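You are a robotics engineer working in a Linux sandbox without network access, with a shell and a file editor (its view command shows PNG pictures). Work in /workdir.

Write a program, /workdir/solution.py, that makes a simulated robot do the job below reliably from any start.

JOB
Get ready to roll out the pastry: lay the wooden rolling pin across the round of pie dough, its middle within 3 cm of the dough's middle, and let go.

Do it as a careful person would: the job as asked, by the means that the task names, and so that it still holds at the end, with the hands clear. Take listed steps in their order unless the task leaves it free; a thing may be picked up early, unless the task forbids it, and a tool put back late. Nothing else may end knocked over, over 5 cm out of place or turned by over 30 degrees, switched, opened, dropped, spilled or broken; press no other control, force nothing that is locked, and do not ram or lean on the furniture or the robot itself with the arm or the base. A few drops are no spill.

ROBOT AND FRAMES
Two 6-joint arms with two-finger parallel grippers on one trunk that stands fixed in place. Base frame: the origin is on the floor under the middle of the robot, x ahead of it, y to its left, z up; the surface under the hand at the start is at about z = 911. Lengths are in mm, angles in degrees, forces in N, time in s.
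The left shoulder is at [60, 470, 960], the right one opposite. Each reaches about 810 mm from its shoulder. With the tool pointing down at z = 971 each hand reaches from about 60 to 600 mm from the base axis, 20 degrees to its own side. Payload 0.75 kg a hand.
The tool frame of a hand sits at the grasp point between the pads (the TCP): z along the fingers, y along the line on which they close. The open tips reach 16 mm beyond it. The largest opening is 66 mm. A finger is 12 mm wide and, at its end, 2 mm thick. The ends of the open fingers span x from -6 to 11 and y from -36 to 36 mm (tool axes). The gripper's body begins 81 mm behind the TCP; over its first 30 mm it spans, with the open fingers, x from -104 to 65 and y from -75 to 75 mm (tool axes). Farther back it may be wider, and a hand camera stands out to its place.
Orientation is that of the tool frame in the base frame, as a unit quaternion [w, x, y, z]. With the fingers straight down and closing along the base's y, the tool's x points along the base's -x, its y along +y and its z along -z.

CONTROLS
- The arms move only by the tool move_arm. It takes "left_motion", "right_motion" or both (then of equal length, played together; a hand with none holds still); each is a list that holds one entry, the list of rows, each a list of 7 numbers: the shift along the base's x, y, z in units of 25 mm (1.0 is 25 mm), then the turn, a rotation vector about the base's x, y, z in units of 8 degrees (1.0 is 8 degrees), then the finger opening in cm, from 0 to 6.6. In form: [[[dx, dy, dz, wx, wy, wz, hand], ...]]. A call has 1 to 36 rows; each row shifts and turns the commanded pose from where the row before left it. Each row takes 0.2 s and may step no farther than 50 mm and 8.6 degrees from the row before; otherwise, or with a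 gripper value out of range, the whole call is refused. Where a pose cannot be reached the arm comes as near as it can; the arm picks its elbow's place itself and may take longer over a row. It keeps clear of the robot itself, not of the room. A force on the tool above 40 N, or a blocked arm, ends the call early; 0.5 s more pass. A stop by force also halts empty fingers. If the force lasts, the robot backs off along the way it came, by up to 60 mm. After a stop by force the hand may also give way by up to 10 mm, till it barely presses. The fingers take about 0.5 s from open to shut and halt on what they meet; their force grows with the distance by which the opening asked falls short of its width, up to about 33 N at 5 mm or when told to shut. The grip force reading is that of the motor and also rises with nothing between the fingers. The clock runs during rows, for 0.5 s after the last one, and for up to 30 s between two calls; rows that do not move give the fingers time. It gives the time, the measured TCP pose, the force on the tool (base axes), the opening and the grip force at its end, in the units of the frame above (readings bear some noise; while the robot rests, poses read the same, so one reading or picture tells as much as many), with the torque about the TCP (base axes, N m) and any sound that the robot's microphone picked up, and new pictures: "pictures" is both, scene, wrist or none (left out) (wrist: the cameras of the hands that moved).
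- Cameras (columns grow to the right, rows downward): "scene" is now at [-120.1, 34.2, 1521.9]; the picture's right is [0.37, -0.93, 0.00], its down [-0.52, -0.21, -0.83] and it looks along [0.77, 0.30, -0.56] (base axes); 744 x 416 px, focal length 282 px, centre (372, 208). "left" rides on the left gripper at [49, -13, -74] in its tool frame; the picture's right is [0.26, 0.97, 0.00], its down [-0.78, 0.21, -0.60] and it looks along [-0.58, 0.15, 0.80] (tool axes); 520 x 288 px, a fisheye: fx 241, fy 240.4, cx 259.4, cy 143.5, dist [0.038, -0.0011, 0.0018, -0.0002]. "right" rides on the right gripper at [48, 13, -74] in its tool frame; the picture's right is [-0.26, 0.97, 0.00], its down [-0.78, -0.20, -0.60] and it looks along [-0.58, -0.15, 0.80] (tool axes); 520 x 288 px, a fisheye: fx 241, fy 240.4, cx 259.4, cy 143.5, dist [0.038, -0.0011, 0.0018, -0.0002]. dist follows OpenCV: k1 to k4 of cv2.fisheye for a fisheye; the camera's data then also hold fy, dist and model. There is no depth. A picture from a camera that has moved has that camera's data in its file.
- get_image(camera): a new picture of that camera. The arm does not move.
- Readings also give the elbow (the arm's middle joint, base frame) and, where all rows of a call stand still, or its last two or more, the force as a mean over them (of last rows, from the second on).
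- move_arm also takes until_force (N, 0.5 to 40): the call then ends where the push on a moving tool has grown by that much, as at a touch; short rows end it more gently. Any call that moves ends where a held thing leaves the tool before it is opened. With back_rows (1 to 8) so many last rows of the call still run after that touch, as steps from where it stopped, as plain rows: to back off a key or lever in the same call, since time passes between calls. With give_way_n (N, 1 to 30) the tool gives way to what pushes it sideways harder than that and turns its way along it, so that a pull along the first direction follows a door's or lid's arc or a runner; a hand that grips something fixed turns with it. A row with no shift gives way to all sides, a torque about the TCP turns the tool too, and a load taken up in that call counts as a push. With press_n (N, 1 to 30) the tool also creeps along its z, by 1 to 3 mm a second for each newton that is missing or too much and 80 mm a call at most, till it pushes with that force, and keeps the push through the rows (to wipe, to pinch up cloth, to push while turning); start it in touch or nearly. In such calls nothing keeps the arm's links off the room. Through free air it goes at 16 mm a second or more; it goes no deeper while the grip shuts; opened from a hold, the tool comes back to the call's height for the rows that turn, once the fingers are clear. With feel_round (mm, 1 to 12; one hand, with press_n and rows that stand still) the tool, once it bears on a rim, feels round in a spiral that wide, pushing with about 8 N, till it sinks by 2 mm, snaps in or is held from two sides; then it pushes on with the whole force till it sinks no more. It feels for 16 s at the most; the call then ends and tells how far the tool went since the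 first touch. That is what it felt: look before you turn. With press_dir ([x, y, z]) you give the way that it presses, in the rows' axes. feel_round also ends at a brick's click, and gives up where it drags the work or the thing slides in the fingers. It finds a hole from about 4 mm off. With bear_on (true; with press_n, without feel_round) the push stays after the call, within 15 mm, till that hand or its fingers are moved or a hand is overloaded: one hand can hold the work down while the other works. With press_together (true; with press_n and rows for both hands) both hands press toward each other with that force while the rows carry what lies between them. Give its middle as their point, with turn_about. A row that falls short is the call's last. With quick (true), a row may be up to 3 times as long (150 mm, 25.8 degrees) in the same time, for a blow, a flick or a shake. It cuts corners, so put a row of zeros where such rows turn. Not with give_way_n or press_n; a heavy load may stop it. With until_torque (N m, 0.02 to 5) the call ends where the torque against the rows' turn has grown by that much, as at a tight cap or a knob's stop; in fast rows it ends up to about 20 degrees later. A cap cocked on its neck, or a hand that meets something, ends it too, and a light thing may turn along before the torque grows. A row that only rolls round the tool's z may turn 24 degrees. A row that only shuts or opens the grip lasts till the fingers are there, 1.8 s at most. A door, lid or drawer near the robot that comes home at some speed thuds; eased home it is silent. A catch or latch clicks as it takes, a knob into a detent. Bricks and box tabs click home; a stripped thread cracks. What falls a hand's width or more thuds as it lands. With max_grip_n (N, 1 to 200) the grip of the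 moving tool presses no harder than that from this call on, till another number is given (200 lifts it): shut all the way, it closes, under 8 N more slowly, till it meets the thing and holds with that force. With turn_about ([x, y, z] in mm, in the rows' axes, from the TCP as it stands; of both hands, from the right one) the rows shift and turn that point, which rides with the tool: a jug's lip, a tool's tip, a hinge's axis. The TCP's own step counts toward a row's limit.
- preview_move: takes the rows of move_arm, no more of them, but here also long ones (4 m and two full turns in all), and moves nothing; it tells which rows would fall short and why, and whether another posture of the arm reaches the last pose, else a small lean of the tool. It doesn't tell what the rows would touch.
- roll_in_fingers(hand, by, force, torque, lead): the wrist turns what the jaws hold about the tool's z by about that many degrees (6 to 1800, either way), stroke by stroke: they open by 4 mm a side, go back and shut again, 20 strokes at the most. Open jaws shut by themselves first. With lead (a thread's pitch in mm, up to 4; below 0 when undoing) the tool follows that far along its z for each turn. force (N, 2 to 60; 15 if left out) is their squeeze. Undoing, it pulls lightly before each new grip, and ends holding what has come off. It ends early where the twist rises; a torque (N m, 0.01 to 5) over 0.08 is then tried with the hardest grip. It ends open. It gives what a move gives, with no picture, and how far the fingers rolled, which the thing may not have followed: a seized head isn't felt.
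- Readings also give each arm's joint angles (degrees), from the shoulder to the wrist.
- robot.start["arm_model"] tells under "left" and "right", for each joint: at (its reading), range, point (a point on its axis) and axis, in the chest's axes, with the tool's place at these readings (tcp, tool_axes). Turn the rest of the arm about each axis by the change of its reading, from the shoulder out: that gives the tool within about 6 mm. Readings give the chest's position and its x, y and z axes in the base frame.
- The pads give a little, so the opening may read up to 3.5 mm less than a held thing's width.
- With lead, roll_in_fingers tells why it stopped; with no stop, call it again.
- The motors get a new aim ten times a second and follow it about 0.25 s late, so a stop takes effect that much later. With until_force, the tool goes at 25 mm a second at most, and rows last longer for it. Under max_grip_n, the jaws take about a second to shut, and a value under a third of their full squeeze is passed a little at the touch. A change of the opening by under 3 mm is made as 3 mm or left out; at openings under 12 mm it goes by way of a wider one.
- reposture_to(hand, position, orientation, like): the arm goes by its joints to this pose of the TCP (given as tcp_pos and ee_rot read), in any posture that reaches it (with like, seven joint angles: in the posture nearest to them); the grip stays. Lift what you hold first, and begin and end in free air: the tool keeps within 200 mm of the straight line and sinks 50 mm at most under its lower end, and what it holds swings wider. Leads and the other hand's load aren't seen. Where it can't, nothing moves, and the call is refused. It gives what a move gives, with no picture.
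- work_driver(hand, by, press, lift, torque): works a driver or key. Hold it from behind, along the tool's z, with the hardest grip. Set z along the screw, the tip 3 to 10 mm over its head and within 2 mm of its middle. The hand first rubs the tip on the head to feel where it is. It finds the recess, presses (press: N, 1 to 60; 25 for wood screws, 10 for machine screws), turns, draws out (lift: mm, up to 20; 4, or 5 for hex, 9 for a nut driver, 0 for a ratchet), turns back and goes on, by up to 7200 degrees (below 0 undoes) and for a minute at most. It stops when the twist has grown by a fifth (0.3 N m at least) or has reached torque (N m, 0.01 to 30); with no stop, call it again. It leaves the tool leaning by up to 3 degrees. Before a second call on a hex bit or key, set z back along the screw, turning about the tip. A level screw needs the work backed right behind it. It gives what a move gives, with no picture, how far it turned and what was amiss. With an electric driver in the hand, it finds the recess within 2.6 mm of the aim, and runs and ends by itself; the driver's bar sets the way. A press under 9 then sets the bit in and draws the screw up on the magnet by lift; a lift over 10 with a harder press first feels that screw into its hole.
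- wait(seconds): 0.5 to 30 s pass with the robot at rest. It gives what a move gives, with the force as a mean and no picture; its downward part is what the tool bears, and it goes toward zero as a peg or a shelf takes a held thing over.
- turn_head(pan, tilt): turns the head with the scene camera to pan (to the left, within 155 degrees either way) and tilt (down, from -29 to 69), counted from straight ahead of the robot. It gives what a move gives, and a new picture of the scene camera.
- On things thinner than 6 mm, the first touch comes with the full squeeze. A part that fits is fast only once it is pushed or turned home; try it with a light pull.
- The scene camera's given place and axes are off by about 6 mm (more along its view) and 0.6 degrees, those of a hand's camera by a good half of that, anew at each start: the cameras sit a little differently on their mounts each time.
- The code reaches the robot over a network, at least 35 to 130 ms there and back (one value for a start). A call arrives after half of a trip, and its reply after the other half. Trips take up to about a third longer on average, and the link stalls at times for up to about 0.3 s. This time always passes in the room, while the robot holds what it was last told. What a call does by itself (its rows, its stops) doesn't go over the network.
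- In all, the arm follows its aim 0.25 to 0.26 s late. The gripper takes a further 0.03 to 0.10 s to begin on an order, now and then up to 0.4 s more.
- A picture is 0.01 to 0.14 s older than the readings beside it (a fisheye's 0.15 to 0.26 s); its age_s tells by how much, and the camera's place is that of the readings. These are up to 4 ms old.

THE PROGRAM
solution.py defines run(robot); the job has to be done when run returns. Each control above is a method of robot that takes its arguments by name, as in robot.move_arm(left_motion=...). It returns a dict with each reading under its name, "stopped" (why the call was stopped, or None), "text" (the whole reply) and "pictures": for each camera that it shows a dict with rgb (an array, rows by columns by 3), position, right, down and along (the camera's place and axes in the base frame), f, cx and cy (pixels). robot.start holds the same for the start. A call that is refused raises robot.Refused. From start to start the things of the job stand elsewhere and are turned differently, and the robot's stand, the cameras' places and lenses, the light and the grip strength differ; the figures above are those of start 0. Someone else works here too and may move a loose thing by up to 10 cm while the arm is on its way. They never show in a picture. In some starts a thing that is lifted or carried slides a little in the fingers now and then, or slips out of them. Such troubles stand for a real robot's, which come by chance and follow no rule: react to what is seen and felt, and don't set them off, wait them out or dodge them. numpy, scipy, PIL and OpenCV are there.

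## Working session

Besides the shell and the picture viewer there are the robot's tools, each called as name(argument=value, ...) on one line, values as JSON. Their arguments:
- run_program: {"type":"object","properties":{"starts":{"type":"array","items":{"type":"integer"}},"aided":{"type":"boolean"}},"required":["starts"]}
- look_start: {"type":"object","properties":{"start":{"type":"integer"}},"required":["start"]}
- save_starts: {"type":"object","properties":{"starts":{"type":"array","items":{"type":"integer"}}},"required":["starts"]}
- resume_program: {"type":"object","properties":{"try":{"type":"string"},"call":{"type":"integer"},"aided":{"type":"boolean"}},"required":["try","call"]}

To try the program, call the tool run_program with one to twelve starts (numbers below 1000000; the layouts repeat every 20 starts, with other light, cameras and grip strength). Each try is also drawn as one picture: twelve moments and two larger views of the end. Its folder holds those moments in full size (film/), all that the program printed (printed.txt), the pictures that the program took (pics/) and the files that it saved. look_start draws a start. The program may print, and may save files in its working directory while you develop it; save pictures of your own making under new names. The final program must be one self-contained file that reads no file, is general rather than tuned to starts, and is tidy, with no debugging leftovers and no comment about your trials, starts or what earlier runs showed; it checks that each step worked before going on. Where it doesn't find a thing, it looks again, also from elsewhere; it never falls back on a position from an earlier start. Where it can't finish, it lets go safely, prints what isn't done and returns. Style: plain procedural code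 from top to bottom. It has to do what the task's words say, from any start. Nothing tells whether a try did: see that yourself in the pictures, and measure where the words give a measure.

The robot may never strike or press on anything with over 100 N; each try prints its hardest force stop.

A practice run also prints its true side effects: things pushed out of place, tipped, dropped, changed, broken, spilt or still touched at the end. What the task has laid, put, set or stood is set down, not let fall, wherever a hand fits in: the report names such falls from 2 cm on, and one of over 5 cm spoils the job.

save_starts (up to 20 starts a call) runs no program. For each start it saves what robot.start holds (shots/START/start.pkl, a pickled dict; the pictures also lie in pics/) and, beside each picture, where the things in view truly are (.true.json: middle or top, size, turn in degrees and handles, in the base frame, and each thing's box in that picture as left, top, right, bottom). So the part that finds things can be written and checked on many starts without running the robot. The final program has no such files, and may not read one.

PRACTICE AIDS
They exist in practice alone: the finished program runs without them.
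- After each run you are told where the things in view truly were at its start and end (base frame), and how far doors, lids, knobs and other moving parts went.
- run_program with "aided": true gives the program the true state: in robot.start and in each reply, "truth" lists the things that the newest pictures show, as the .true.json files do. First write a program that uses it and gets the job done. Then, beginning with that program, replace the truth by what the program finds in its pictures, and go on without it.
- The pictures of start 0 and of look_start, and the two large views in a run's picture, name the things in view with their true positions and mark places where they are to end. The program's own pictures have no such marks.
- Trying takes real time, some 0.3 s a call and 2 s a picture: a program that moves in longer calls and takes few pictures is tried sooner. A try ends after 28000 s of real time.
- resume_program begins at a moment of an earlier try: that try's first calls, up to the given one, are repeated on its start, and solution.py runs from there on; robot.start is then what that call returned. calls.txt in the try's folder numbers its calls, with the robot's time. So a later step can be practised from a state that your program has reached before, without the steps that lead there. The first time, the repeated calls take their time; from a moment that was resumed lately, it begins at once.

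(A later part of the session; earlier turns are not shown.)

View /workdir/pics/ov0.png

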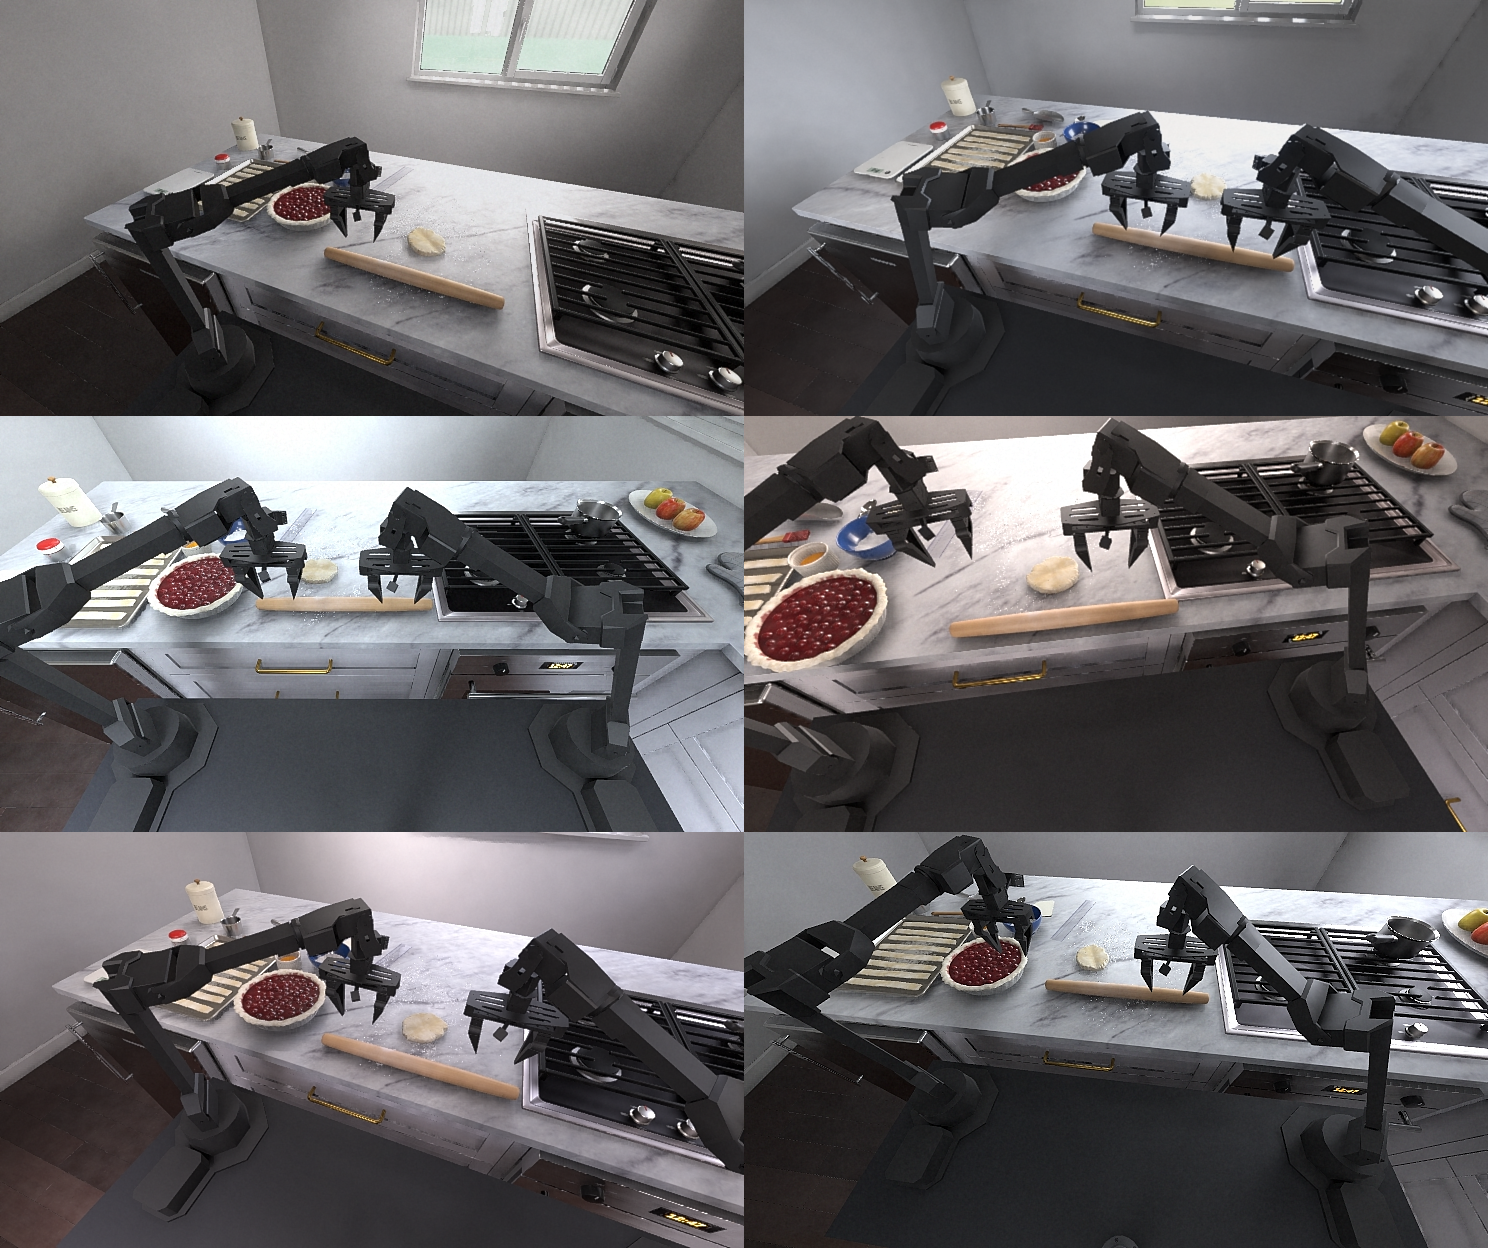

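View /workdir/pics/ov1.png

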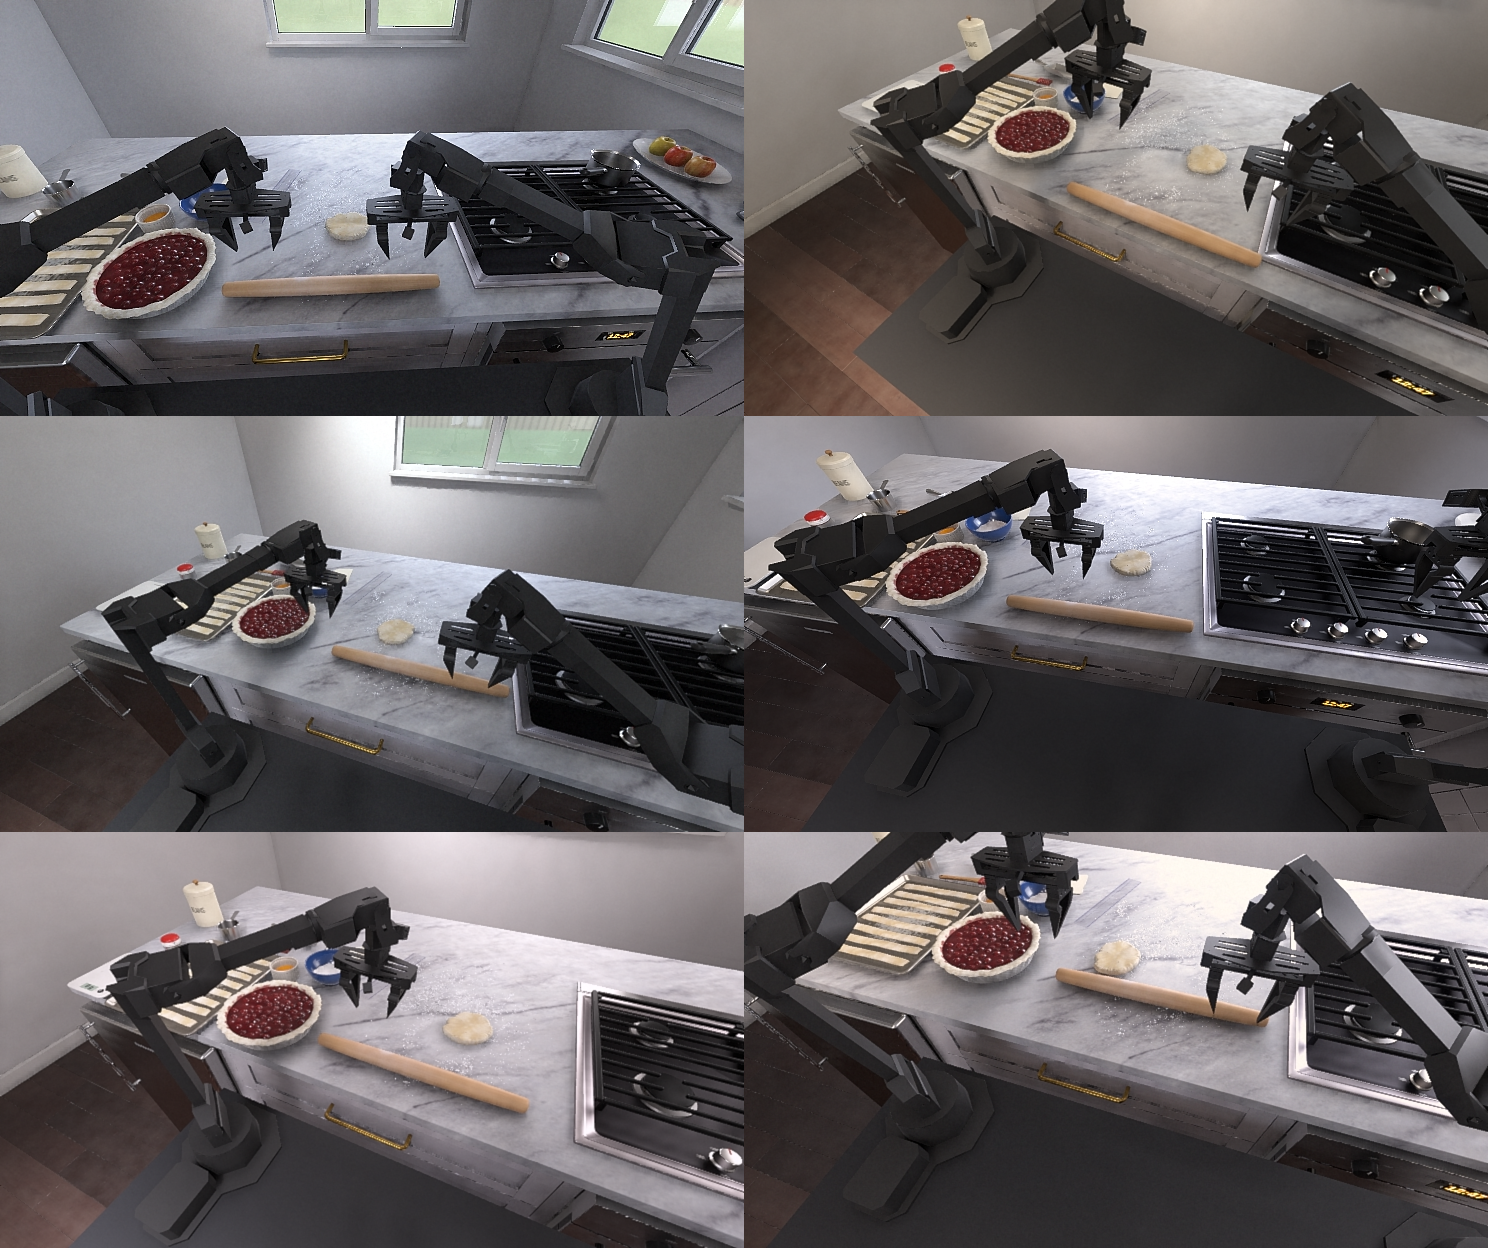

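View /workdir/pics/ov2.png

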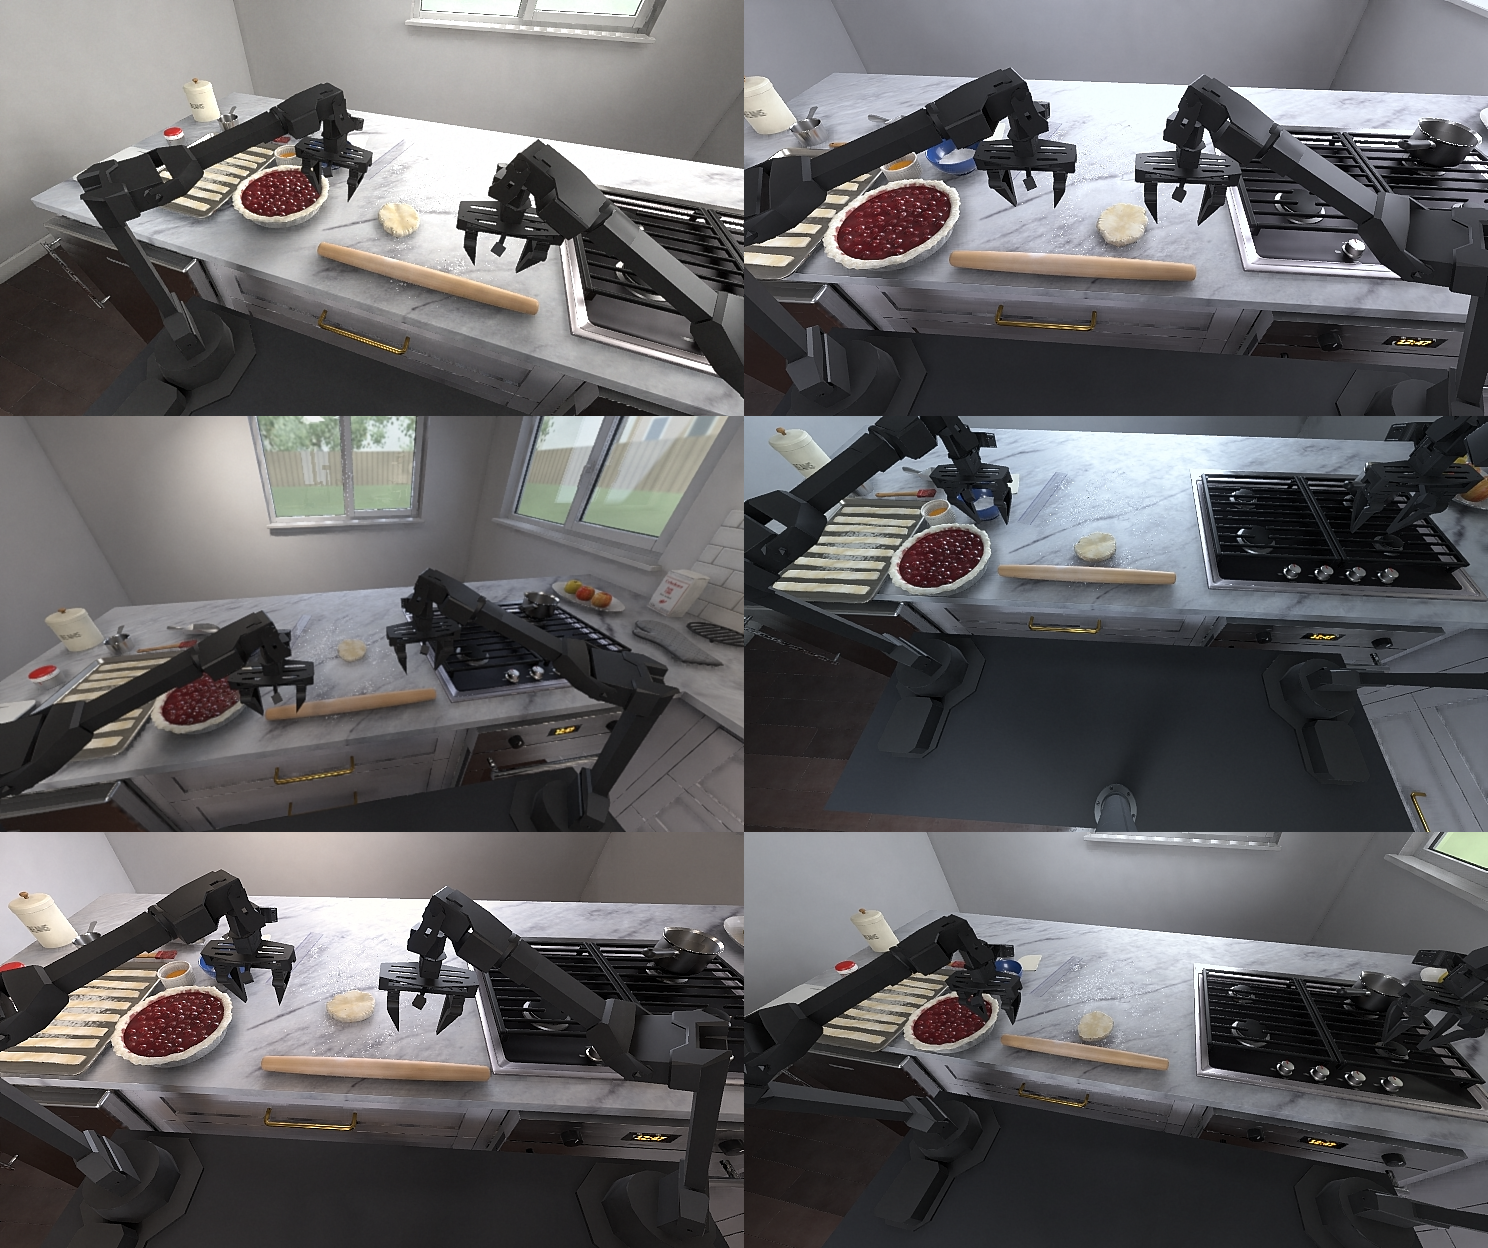

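View /workdir/pics/ov3.png

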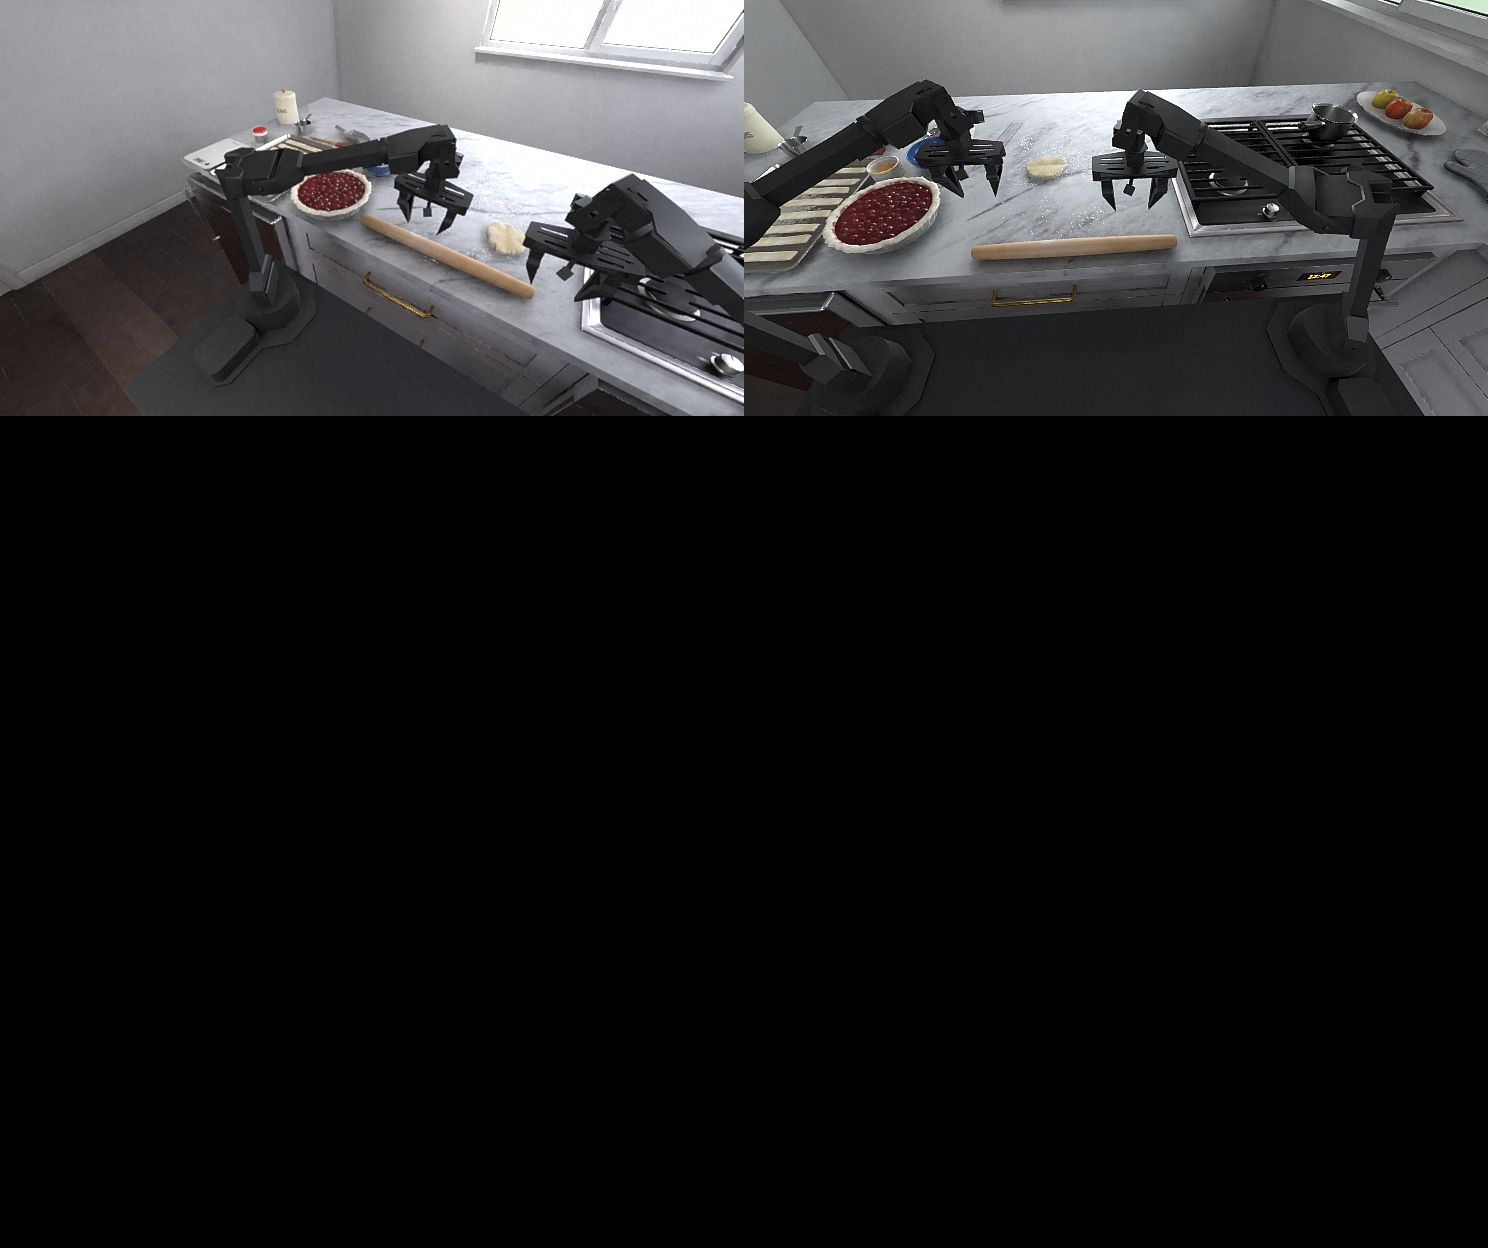

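```bash
cd /workdir; cat > ov2.py <<'E'
import pickle,json,numpy as np
names=set()
for s in range(20):
    T={}
    for c in('scene','left','right'):
        for o in json.load(open(f'shots/{s}/pics/000_{c}.true.json'))['things']: T[o['name']]=o
    names|=set(T)
    p=np.array(T['rolling pin']['centre'][:2]);d=np.array(T['pie dough']['centre'][:2])
    L=np.array([60,470]);R=np.array([60,-470])
    n=np.linalg.norm
    g=T.get('hob grate');pie=T.get('cherry pie')
    print(s,'pin',p,'L%d R%d'%(n(p-L),n(p-R)),'dough',d,'L%d R%d'%(n(d-L),n(d-R)),'pie rel',pie and (np.array(pie['centre'][:2])-d),pie and round(n(np.array(pie['centre'][:2])-d)-133),'grate edge',g and g['centre'][1]+176-d[1], [k for k in T if 'knob' not in k and 'dial' not in k and k not in('rolling pin','pie dough','hob grate','cherry pie','white pie dish','baking unit top drawer')])
print(names)
E
python3 ov2.py; python3 -c "
import cv2,scipy,numpy;print(cv2.__version__,scipy.__version__,numpy.__version__)
import pickle
from PIL import Image
W=Image.new('RGB',(1500,1000))
for i,(s,b) in enumerate([(13,(200,60,500,300)),(16,(190,50,500,260))]):
    d=pickle.load(open(f'shots/{s}/start.pkl','rb'))
    im=Image.fromarray(d['pictures']['scene']['rgb']).crop(b)
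    W.paste(im.resize((750,int(750*im.height/im.width)),Image.LANCZOS),(i*750,0))
    W.paste(Image.fromarray(d['pictures']['left']['rgb']).resize((722,400)),(i*750,600))
W.save('pics/z.png')
"
```

```text
0 pin [406. 145.] L474 R705 dough [577. 127.] L620 R789 pie rel [  2. 443.] 310 grate edge -335.0 []
1 pin [391.  -6.] L579 R569 dough [669. -50.] L800 R739 pie rel None None grate edge None []
2 pin [419.  81.] L529 R657 dough [580. 181.] L594 R833 pie rel [-95. 328.] 208 grate edge None []
3 pin [294.  49.] L481 R569 dough [443.  77.] L548 R667 pie rel [-89. 493.] 368 grate edge None ['flour bowl', 'pastry ruler']
4 pin [342.  82.] L479 R619 dough [494.  89.] L577 R707 pie rel [-59. 426.] 297 grate edge None []
5 pin [431.  60.] L552 R646 dough [594. 193.] L601 R851 pie rel [-111.  327.] 212 grate edge None ['flour bowl']
6 pin [333.  53.] L498 R589 dough [554.  19.] L668 R695 pie rel [-168.  451.] 348 grate edge None ['flour bowl']
7 pin [300. 161.] L391 R675 dough [599. 116.] L644 R796 pie rel [-164.  515.] 407 grate edge -224.0 []
8 pin [425.  84.] L531 R663 dough [587. 179.] L602 R836 pie rel [-101.  391.] 271 grate edge None ['flour bowl']
9 pin [327. 148.] L418 R673 dough [563.  89.] L631 R751 pie rel None None grate edge -605.0 []
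10 pin [354. 161.] L426 R696 dough [558.  78.] L633 R740 pie rel [-187.  492.] 393 grate edge -286.0 ['flour bowl', 'pastry ruler']
11 pin [444. 116.] L522 R700 dough [563. 249.] L549 R877 pie rel [-88. 321.] 200 grate edge None []
12 pin [347.  84.] L481 R623 dough [533. 183.] L553 R806 pie rel [-43. 337.] 207 grate edge None ['flour bowl']
13 pin [295. 122.] L419 R636 dough [434.  25.] L581 R620 pie rel [-61. 495.] 366 grate edge None []
14 pin [398. -40.] L611 R546 dough [674. -56.] L808 R740 pie rel [-189.  443.] 349 grate edge None []
15 pin [337. 112.] L452 R644 dough [461.  97.] L547 R694 pie rel [-103.  423.] 302 grate edge -355.0 ['flour bowl', 'pastry ruler', 'egg wash ramekin']
16 pin [307.  33.] L501 R560 dough [523. 106.] L588 R739 pie rel [-121.  414.] 298 grate edge None ['flour bowl']
17 pin [329. 198.] L382 R720 dough [453. 189.] L483 R767 pie rel [-90. 431.] 307 grate edge -705.0 ['flour bowl']
18 pin [394. 172.] L447 R723 dough [565.  20.] L676 R703 pie rel [-134.  550.] 433 grate edge None []
19 pin [299.  59.] L475 R580 dough [635. 166.] L650 R857 pie rel [-200.  395.] 310 grate edge None []
{'egg wash ramekin', 'front right hob knob', 'white pie dish', 'pie dough', 'back left hob knob', 'hob grate', 'pastry ruler', 'front left hob knob', 'back right hob knob', 'oven temperature dial', 'flour bowl', 'rolling pin', 'oven mode dial', 'baking unit top drawer', 'cherry pie'}
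4.12.0 1.16.1 2.3.5
```

View /workdir/pics/z.png

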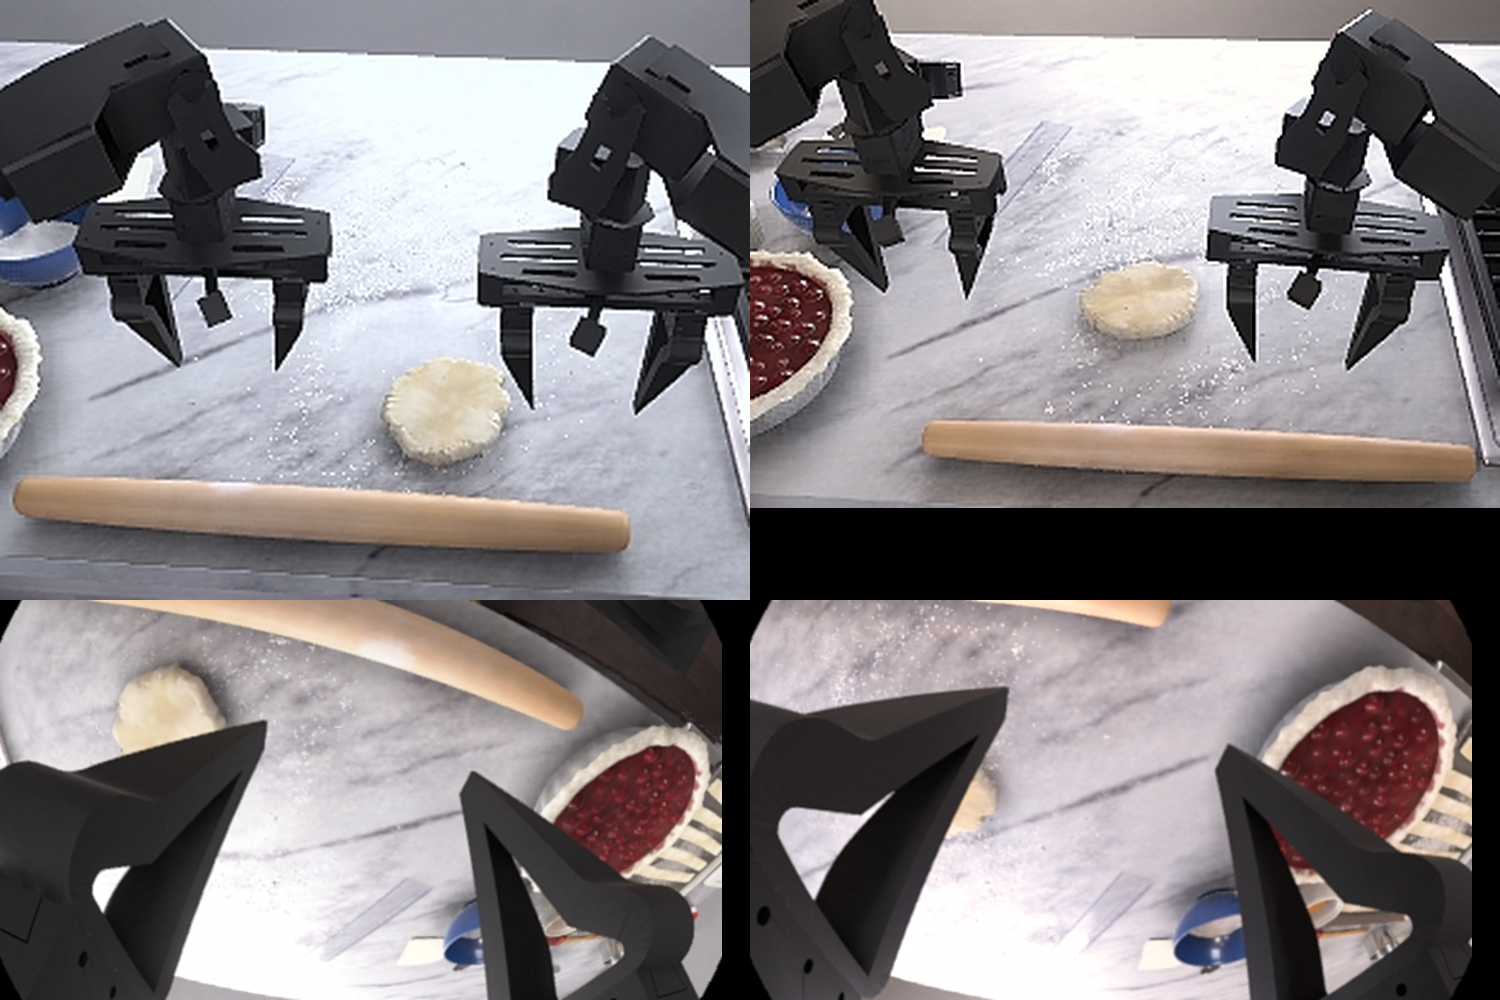

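```bash
cd /workdir; cat > lib_exp.py <<'E'
import numpy as np, pickle
from scipy.spatial.transform import Rotation as Rot
np.set_printoptions(precision=1,suppress=True,linewidth=200)
def pose(r,h):
    q=r[h+'_ee_rot']
    return np.array(r[h+'_tcp_pos'],float),Rot.from_quat([q[1],q[2],q[3],q[0]])
def thing(r,n):
    t=r.get('truth') or []
    if isinstance(t,dict): t=t.get('things',[])
    for o in t:
        if o['name']==n: return o
def show(tag,r,h):
    p,R=pose(r,h)
    M=R.as_matrix()
    print(tag,'t',r['time_s'],'p',p,'z',np.round(M[:,2],3).tolist(),'y',np.round(M[:,1],3).tolist(),'F',r[h+'_contact_force'],'M',r[h+'_moment'],'open',r[h+'_opening'],r[h+'_gripper_force'],'q',r[h+'_joint angles'],'stop',r['stopped'])
    a=thing(r,'rolling pin');b=thing(r,'pie dough')
    if a: print('      pin',a['centre'],a.get('yaw'),a.get('tilt'),a.get('foot_top_z'))
    if b: print('      dough',b['centre'],b.get('top_z'))
def rows(p0,R0,p1,R1,op,step=30,turn=8,still=0):
    d=p1-p0;w=(R1*R0.inv()).as_rotvec(degrees=True)
    n=int(max(1,np.ceil(np.linalg.norm(d)/step),np.ceil(np.linalg.norm(w)/turn)))
    return [[*(d/n/25),*(w/n/8),op/10]]*n+[[0,0,0,0,0,0,op/10]]*still
def down(yaw):
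    return Rot.from_euler('z',yaw,degrees=True)*Rot.from_matrix(np.diag([-1.,1,-1]))
E
cat lib_exp.py > solution.py; cat >> solution.py <<'E'
def run(robot):
    r=robot.start;h='left'
    print(type(r['truth']))
    show('start',r,h)
    pin=np.array(thing(r,'rolling pin')['centre']);dough=np.array(thing(r,'pie dough')['centre'])
    S={'c':pose(r,h)}
    pr,Rr=pose(r,'right')
    robot.move_arm(right_motion=[[[float(v) for v in x] for x in rows(pr,Rr,np.array([300,-470,1158.]),Rr,66,45)]])
    def go(tag,p,R,op,pic='both',**k):
        kk={a:k.pop(a) for a in('step','turn','still') if a in k}
        m=[[float(v) for v in x] for x in rows(*S['c'],np.array(p,float),R,op,**kk)]
        r=robot.move_arm(**{h+'_motion':[m]},pictures=pic,**k)
        S['c']=(np.array(p,float),R)
        print('cmd',np.array(p));show(tag,r,h)
        return r
    R=down(-90)
    go('above',pin+[0,0,90],R,66,still=2)
    go('above2',pin+[0,0,90],R,66,still=4)
    r=go('down',pin+[0,0,8],R,66,step=15,still=2)
    r=go('shut',pin+[0,0,8],R,0,still=4)
    print(r['text'])
    go('lift',pin+[0,0,100],R,0,step=10,still=3)
    go('over',[*dough[:2],1031],R,0,step=15,still=3)
    for z in (985,975,970,965,960,955,950):
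        go('low',[*dough[:2],z],R,0,step=5,still=3)
    for op in (38,42,46,55):
        go('open',[*dough[:2],z],R,op,step=5,still=3)
    go('up',[*dough[:2],1050],R,55,step=10,still=3)
    robot.wait(seconds=5)
    go('up',[*dough[:2],1100],R,55,step=10,still=3)
E
```

```text
(no output)
```

run_program(starts=[17], aided=true)

```text
start 17: the program ran to its end; ended at 46 s after 21 calls; force stops 0; side effects: none; picture: runs/002_start17/film.png
truly, at the start (base frame, mm): rolling pin middle [329.0, 198.0, 931.0], turned -90.0 degrees; pie dough middle [453.0, 189.0, 918.0]; back left hob knob middle [388.0, -468.0, 924.0], turned to 0.0 degrees (shut 0.0, open 180.0); front left hob knob middle [388.0, -378.0, 924.0], turned to 0.0 degrees (shut 0.0, open 180.0); back right hob knob middle [388.0, -558.0, 924.0], turned to 0.0 degrees (shut 0.0, open 180.0); front right hob knob middle [388.0, -648.0, 924.0], turned to 0.0 degrees (shut 0.0, open 180.0); cherry pie middle [363.0, 620.0, 939.0], turned -90.0 degrees; white pie dish middle [363.0, 620.0, 932.0], turned -90.0 degrees; oven mode dial middle [224.0, -312.0, 817.0], turned to 0.0 degrees (shut 0.0, open 270.0); oven temperature dial middle [224.0, -652.0, 817.0], turned to 0.0 degrees (shut 0.0, open 260.0); hob grate middle [624.0, -334.0, 931.0], turned -90.0 degrees; baking unit top drawer middle [481.0, 290.0, 744.0], slid to 0.0 (shut 0.0, open 420.0); flour bowl middle [608.0, 580.0, 944.0], turned -90.0 degrees; hob grate middle [624.0, -692.0, 931.0], turned -90.0 degrees
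truly, at the end (base frame, mm): rolling pin middle [452.0, 188.0, 941.0], turned -90.0 degrees; pie dough middle [454.0, 189.0, 918.0]; back left hob knob middle [388.0, -468.0, 924.0], turned to 0.0 degrees (shut 0.0, open 180.0); front left hob knob middle [388.0, -378.0, 924.0], turned to 0.0 degrees (shut 0.0, open 180.0); back right hob knob middle [388.0, -558.0, 924.0], turned to 0.0 degrees (shut 0.0, open 180.0); front right hob knob middle [388.0, -648.0, 924.0], turned to 0.0 degrees (shut 0.0, open 180.0); baking unit top drawer middle [481.0, 290.0, 744.0], slid to 0.0 (shut 0.0, open 420.0); oven mode dial middle [224.0, -312.0, 817.0], turned to 0.0 degrees (shut 0.0, open 270.0); pastry ruler middle [717.0, 410.0, 911.0], turned 165.0 degrees; oven temperature dial middle [224.0, -652.0, 817.0], turned to 0.0 degrees (shut 0.0, open 260.0); hob grate middle [624.0, -334.0, 931.0], turned -90.0 degrees; flour bowl middle [608.0, 580.0, 944.0], turned -90.0 degrees
truly, parts that move: back left hob knob turns from 0 (shut) to 180 (open) degrees: 0 at the start, 0 to 0 on the way, 0 at the end; front left hob knob turns from 0 (shut) to 180 (open) degrees: 0 at the start, 0 to 0 on the way, 0 at the end; back right hob knob turns from 0 (shut) to 180 (open) degrees: 0 at the start, 0 to 0 on the way, 0 at the end; front right hob knob turns from 0 (shut) to 180 (open) degrees: 0 at the start, 0 to 0 on the way, 0 at the end; oven mode dial turns from 0 (shut) to 270 (open) degrees: 0 at the start, 0 to 0 on the way, 0 at the end; oven temperature dial turns from 0 (shut) to 260 (open) degrees: 0 at the start, 0 to 0 on the way, 0 at the end; baking unit top drawer slides from 0 (shut) to 420 (open) mm: 0 at the start, 0 to 0 on the way, 0 at the end
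   dough [453.0, 189.0, 918.0] 927.0
cmd [453. 189. 955.]
low t 26.7 p [453.2 189.4 954.9] z [-0.013, -0.004, -1.0] y [1.0, 0.003, -0.013] F [6.2, -5.4, 8.7] M [0.3, 0.25, 0.02] open 40.7 33.3 q [35.3, 26.7, 0.0, 72.2, 0.6, 81.6, -54.7] stop None
      pin [451.0, 189.0, 943.0] -90.0 4 [919.0, 967.0]
      dough [454.0, 189.0, 918.0] 927.0
cmd [453. 189. 950.]
low t 28.1 p [453.6 189.  952. ] z [-0.008, -0.008, -1.0] y [1.0, 0.003, -0.008] F [10.9, -8.9, 13.7] M [0.29, 0.27, 0.02] open 40.7 32.7 q [35.3, 26.7, 0.0, 72.7, 0.6, 80.6, -54.7] stop None
      pin [452.0, 188.0, 940.0] -90.0 4 [915.0, 965.0]
      dough [454.0, 189.0, 918.0] 927.0
cmd [453. 189. 950.]
open t 29.5 p [453.6 189.  951.9] z [-0.008, -0.008, -1.0] y [1.0, 0.003, -0.008] F [5.2, -4.9, 10.8] M [0.03, 0.07, 0.01] open 40.8 20.2 q [35.3, 26.7, 0.0, 72.8, 0.6, 80.6, -54.7] stop None
      pin [452.0, 188.0, 940.0] -90.0 4 [915.0, 965.0]
      dough [454.0, 189.0, 918.0] 927.0
cmd [453. 189. 950.]
open t 30.9 p [452.8 190.1 949.6] z [-0.011, -0.0, -1.0] y [1.0, 0.003, -0.011] F [3.4, -1.5, 6.0] M [0.09, 0.32, -0.01] open 41.8 0.0 q [35.3, 26.9, 0.0, 73.0, 0.3, 80.6, -54.7] stop None
      pin [452.0, 188.0, 941.0] -90.0 4 [917.0, 966.0]
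      dough [454.0, 189.0, 918.0] 927.0
cmd [453. 189. 950.]
open t 33.3 p [452.8 190.1 949.6] z [-0.011, -0.0, -1.0] y [1.0, 0.003, -0.011] F [4.8, -2.2, 0.8] M [0.0, 0.04, -0.03] open 45.8 0.1 q [35.3, 26.9, 0.0, 73.0, 0.3, 80.6, -54.7] stop None
      pin [452.0, 188.0, 941.0] -90.0 4 [917.0, 966.0]
      dough [454.0, 189.0, 918.0] 927.0
cmd [453. 189. 950.]
open t 35.4 p [452.8 190.1 949.6] z [-0.011, -0.0, -1.0] y [1.0, 0.003, -0.011] F [3.0, -2.9, 0.5] M [0.03, 0.07, -0.01] open 54.8 0.2 q [35.3, 26.9, 0.0, 73.0, 0.3, 80.6, -54.7] stop None
      pin [452.0, 188.0, 941.0] -90.0 4 [917.0, 966.0]
      dough [454.0, 189.0, 918.0] 927.0
cmd [ 453.  189. 1050.]
up t 38.5 p [ 452.1  190.1 1043.7] z [-0.024, 0.004, -1.0] y [1.0, -0.003, -0.024] F [-16.1, 11.6, -10.5] M [-0.14, -0.33, 0.05] open 54.8 0.1 q [35.3, 27.0, 0.0, 54.7, 0.5, 99.6, -54.7] stop None
      pin [452.0, 188.0, 941.0] -90.0 4 [917.0, 966.0]
      dough [454.0, 189.0, 918.0] 927.0
cmd [ 453.  189. 1100.]
up t 46.3 p [ 453.4  189.1 1096.3] z [-0.02, 0.0, -1.0] y [1.0, -0.003, -0.02] F [-22.4, 16.1, -15.4] M [-0.15, -0.4, 0.01] open 54.8 0.1 q [35.3, 31.7, 0.0, 36.4, 0.6, 112.9, -54.7] stop None
      pin [452.0, 188.0, 941.0] -90.0 4 [917.0, 966.0]
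      dough [454.0, 189.0, 918.0] 927.0
```

```bash
cd /workdir; ls runs/002_start17 runs/002_start17/film; head -c 7000 runs/002_start17/printed.txt
```

```text
runs/002_start17:
calls.txt
film
film.png
pics
printed.txt
solution.py

runs/002_start17/film:
00_0s.png
01_6s.png
02_10s.png
03_16s.png
04_21s.png
05_24s.png
06_25s.png
07_28s.png
08_31s.png
09_35s.png
10_44s.png
11_46s.png
<class 'list'>
start t 0.0 p [ 260.8  365.4 1103.4] z [-0.006, 0.002, -1.0] y [0.002, 1.0, 0.002] F [-0.3, 0.7, 1.0] M [-0.01, -0.03, -0.02] open 66.0 0.1 q [27.4, -24.2, 0.0, 105.5, 0.1, 99.1, 27.3] stop None
      pin [329.0, 198.0, 931.0] -90.0 0 [910.0, 951.0]
      dough [453.0, 189.0, 918.0] 927.0
cmd [ 329.  198. 1021.]
above t 4.2 p [ 326.4  203.2 1018.4] z [-0.02, 0.008, -1.0] y [1.0, 0.011, -0.02] F [-9.0, 10.4, -4.8] M [0.32, 0.23, 0.02] open 66.0 0.0 q [44.8, 4.6, 0.0, 92.3, 0.4, 84.2, -44.7] stop None
      pin [329.0, 198.0, 931.0] -90.0 0 [910.0, 951.0]
      dough [453.0, 189.0, 918.0] 927.0
cmd [ 329.  198. 1021.]
above2 t 5.8 p [ 326.4  203.2 1018.4] z [-0.02, 0.008, -1.0] y [1.0, 0.011, -0.02] F [-8.8, 10.0, -4.9] M [0.33, 0.24, 0.01] open 66.0 0.0 q [44.8, 4.6, 0.0, 92.3, 0.4, 84.2, -44.7] stop None
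      pin [329.0, 198.0, 931.0] -90.0 0 [910.0, 951.0]
      dough [453.0, 189.0, 918.0] 927.0
cmd [329. 198. 939.]
down t 8.0 p [329.9 199.5 941.3] z [-0.007, -0.004, -1.0] y [1.0, 0.008, -0.007] F [2.5, -0.8, 6.3] M [0.37, 0.2, -0.01] open 66.0 0.0 q [44.8, 8.3, 0.0, 102.6, 0.4, 69.3, -44.9] stop None
      pin [329.0, 198.0, 931.0] -90.0 0 [910.0, 951.0]
      dough [453.0, 189.0, 918.0] 927.0
cmd [329. 198. 939.]
shut t 10.2 p [329.4 199.5 939.2] z [-0.01, -0.001, -1.0] y [1.0, 0.003, -0.01] F [0.8, -1.5, 4.2] M [0.45, 0.14, -0.02] open 40.7 32.8 q [44.9, 8.5, 0.0, 102.8, 0.4, 69.0, -45.2] stop None
      pin [327.0, 198.0, 931.0] -90.0 4 [909.0, 952.0]
      dough [453.0, 189.0, 918.0] 927.0
time_s: 10.2
left_tcp_pos: [329.4, 199.5, 939.2]
left_ee_rot: [-0.003, 0.706, 0.708, -0.004]
left_contact_force: [0.8, -1.5, 4.2]
left_mean force: [0.66, -0.57, 4.95]
left_moment: [0.45, 0.14, -0.02]
left_opening: 40.7
left_gripper_force: 32.8
left_joint angles: [44.9, 8.5, 0.0, 102.8, 0.4, 69.0, -45.2]
left_elbow: [133.0, 397.1, 1248.1]
right_tcp_pos: [299.9, -470.2, 1157.3]
right_ee_rot: [-0.005, 0.0, 1.0, -0.001]
right_contact_force: [-4.0, 0.7, -7.1]
right_mean force: [-4.51, 0.9, -7.88]
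right_moment: [-0.05, -0.45, -0.03]
right_opening: 66.0
right_gripper_force: 0.0
right_joint angles: [0.1, -19.3, 0.0, 91.0, -0.1, 109.0, 0.0]
right_elbow: [16.8, -470.0, 1263.0]
left joints allow a turn about the tool's z of: [130.0, -220.0]
chest position: [-0.1, -0.1, 960.0]
chest axes: [[1.0, 0.0, 0.0], [0.0, 1.0, 0.0], [0.0, 0.0, 1.0]]
head pan, tilt: [10.2, 47.2]
cmd [ 329.  198. 1031.]
lift t 13.3 p [ 329.1  199.1 1011.4] z [-0.048, 0.031, -0.998] y [0.999, 0.001, -0.048] F [1.8, -1.8, -13.7] M [-0.25, -0.34, -0.05] open 40.7 32.8 q [44.9, 7.0, 0.0, 90.6, 0.6, 85.6, -45.2] stop None
      pin [325.0, 198.0, 999.0] -90.0 2 [971.0, 1028.0]
      dough [453.0, 189.0, 918.0] 927.0
cmd [ 453.  189. 1031.]
over t 16.3 p [ 451.9  189.8 1021.9] z [-0.027, 0.007, -1.0] y [1.0, 0.003, -0.027] F [-19.9, 13.4, -13.3] M [-0.09, -0.41, 0.06] open 40.7 32.9 q [35.3, 26.6, 0.0, 59.6, 0.5, 95.4, -54.5] stop None
      pin [450.0, 190.0, 1010.0] -91.0 3 [988.0, 1032.0]
      dough [453.0, 189.0, 918.0] 927.0
cmd [453. 189. 985.]
low t 19.6 p [452.4 189.9 979. ] z [-0.023, 0.003, -1.0] y [1.0, 0.003, -0.023] F [4.2, -3.2, 2.7] M [0.31, 0.29, -0.01] open 40.7 32.8 q [35.3, 26.5, 0.0, 67.9, 0.5, 86.8, -54.6] stop None
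      pin [450.0, 189.0, 967.0] -90.0 3 [945.0, 989.0]
      dough [453.0, 189.0, 918.0] 927.0
cmd [453. 189. 975.]
low t 21.1 p [452.8 189.7 971.8] z [-0.018, 0.001, -1.0] y [1.0, 0.003, -0.018] F [1.6, -2.5, 2.7] M [0.29, 0.31, 0.07] open 40.7 33.1 q [35.3, 26.6, 0.0, 69.2, 0.5, 85.2, -54.6] stop None
      pin [451.0, 189.0, 960.0] -90.0 3 [937.0, 982.0]
      dough [453.0, 189.0, 918.0] 927.0
cmd [453. 189. 970.]
low t 22.5 p [452.8 189.6 966.2] z [-0.018, 0.001, -1.0] y [1.0, 0.003, -0.018] F [2.2, -2.0, 2.3] M [0.31, 0.25, 0.03] open 40.7 33.3 q [35.3, 26.7, 0.0, 70.1, 0.5, 84.3, -54.6] stop None
      pin [451.0, 189.0, 954.0] -90.0 3 [932.0, 976.0]
      dough [453.0, 189.0, 918.0] 927.0
cmd [453. 189. 965.]
low t 23.9 p [452.  190.1 960.5] z [-0.021, 0.001, -1.0] y [1.0, 0.003, -0.021] F [0.9, -0.4, 1.5] M [0.24, 0.17, -0.02] open 40.7 33.2 q [35.3, 26.8, 0.0, 71.1, 0.5, 83.2, -54.7] stop None
      pin [450.0, 190.0, 949.0] -90.0 3 [926.0, 971.0]
      dough [453.0, 189.0, 918.0] 927.0
cmd [453. 189. 960.]
low t 25.3 p [452.6 189.8 957.7] z [-0.017, -0.0, -1.0] y [1.0, 0.003, -0.017] F [4.3, -3.4, 4.3] M [0.34, 0.29, 0.03] open 40.7 33.3 q [35.3, 26.8, 0.0, 71.6, 0.6, 82.5, -54.7] stop None
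      pin [451.0, 189.0, 946.0] -90.0 4 [923.0, 968.0]
      dough [453.0, 189.0, 918.0] 927.0
cmd [453. 189. 955.]
low t 26.7 p [453.2 189.4 954.9] z [-0.013, -0.004, -1.0] y [1.0, 0.003, -0.013] F [6.2, -5.4, 8.7] M [0.3, 0.25, 0.02] open 40.7 33.3 q [35.3, 26.7, 0.0, 72.2, 0.6, 81.6, -54.7] stop None
      pin [451.0, 189.0, 943.0] -90.0 4 [919.0, 967.0]
      dough [454.0, 189.0, 918.0] 927.0
cmd [453. 189. 950.]
low t 28.1 p [453.6 189.  952. ] z [-0.008, -0.008, -1.0] y [1.0, 0.003, -0.008] F [10.9, -8.9, 13.7] M [0.29, 0.27, 0.02] open 40.7 32.7 q [35.3, 26.7, 0.0, 72.7, 0.6, 80.6, -54.7] stop None
      pin [452.0, 188.0, 940.0] -90.0 4 [915.0, 965.0]
      dough [454.0, 189.0, 918.0] 927.0
cmd [453. 189. 950.]
open t 29.5 p [453.6 189.  951.9] z [-0.008, -0.008, -1.0] y [1.0, 0.003, -0.008] F [5.2, -4.9, 10.8] M [0.03, 0.07, 0.01] open 40.8 20.2 q [35.3, 26.7, 0.0, 72.8, 0.6, 80.6, -54.7] stop None
      pin [452.0, 188.0, 940.0] -90.0 4 [915.0, 965.0]
      dough [454.0, 189.0, 918.0] 927.0
cmd [453. 189. 950.]
open t 30.9 p [452.8 190.1 949.6] z [-0.011, -0.0, -1.0] y [1.0, 0.003, -0.011] F [3.4, -1.5, 6.0] M [0.09, 0.32, -0.01] open 41.8 0.0 q [35.3, 26.9, 0.0, 73.0, 0.3, 80.6, -54.7] stop None
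      pin [452.0, 188.0, 941.0] -90.0 4 [917.0, 966.0]
      dough [454.0, 189.0, 918.0] 927.0
cmd [453. 189. 950.]
open t 33.3 p [452.8 190.1 949.6] z [-0.011, -0.0, -1.0] y [1.0, 0.003, -0.011] F [4.8, -2.2, 0.8] M [0.0, 0.04, -0.03] open 45.8 0.1 q [35.3, 26.9, 0.0, 73.0, 0.3, 80.6, -54.7] stop None
      pin [452.0, 188.0, 941.0] -90.0 4 [917.0, 966.0]
      dough [454.0, 189.0, 918.0] 927.0
cmd [453. 189. 950.]
open t 35.4 p [452.8 190.1 949.6] z [-0.011, -0.0, -1.0] y [1.0, 0.003, -0.011] F [3.0, -2.9, 0.5] M [0.03, 0.07, -0.01] open 54.8 0.2 q [35.3, 26.9, 0.0, 73.0, 0.3, 80.6, -54.7] stop None
      pin [452.0, 188.0, 941.0] -90.0 4 [917.0, 966.0]
      dough [454.0, 189.0, 918.0] 927.0
cmd [ 453.  189. 1050.]
up t 38.5 p [ 452.1  190.1 1043.7] z [-0.024, 0.004, -1.0] y [1.0, -0.003, -0.024] F [-16.1, 11.6, -10.5] M [-0.14, -0.33, 0.05] open 54.8 0.1 q [35.3, 27.0, 0.0, 54.7, 0.5, 99.6, -54.7] stop None
      pin [452.0, 188.0, 941.0] -90.0 4 [917.0, 966.0]
      dough [454.0, 189.0, 918.0] 927.0
cmd [ 453.  189. 1100.]
up t 46.3 p [ 453.4  189.1 1096.3] z [-0.02, 0.0, -1.0] y [1.0, -0.003, -0.02] F [-22.4, 16.1, -15.4] M [-0.15, -0.4, 0.01] open 54.8 0.1 q [35.3, 31.7, 0.0, 36.4, 0.6, 112.9, -54.7] stop None
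      pin [452.0, 188.0, 941.0] -90.0 4 [917.0, 966.0]
    
```

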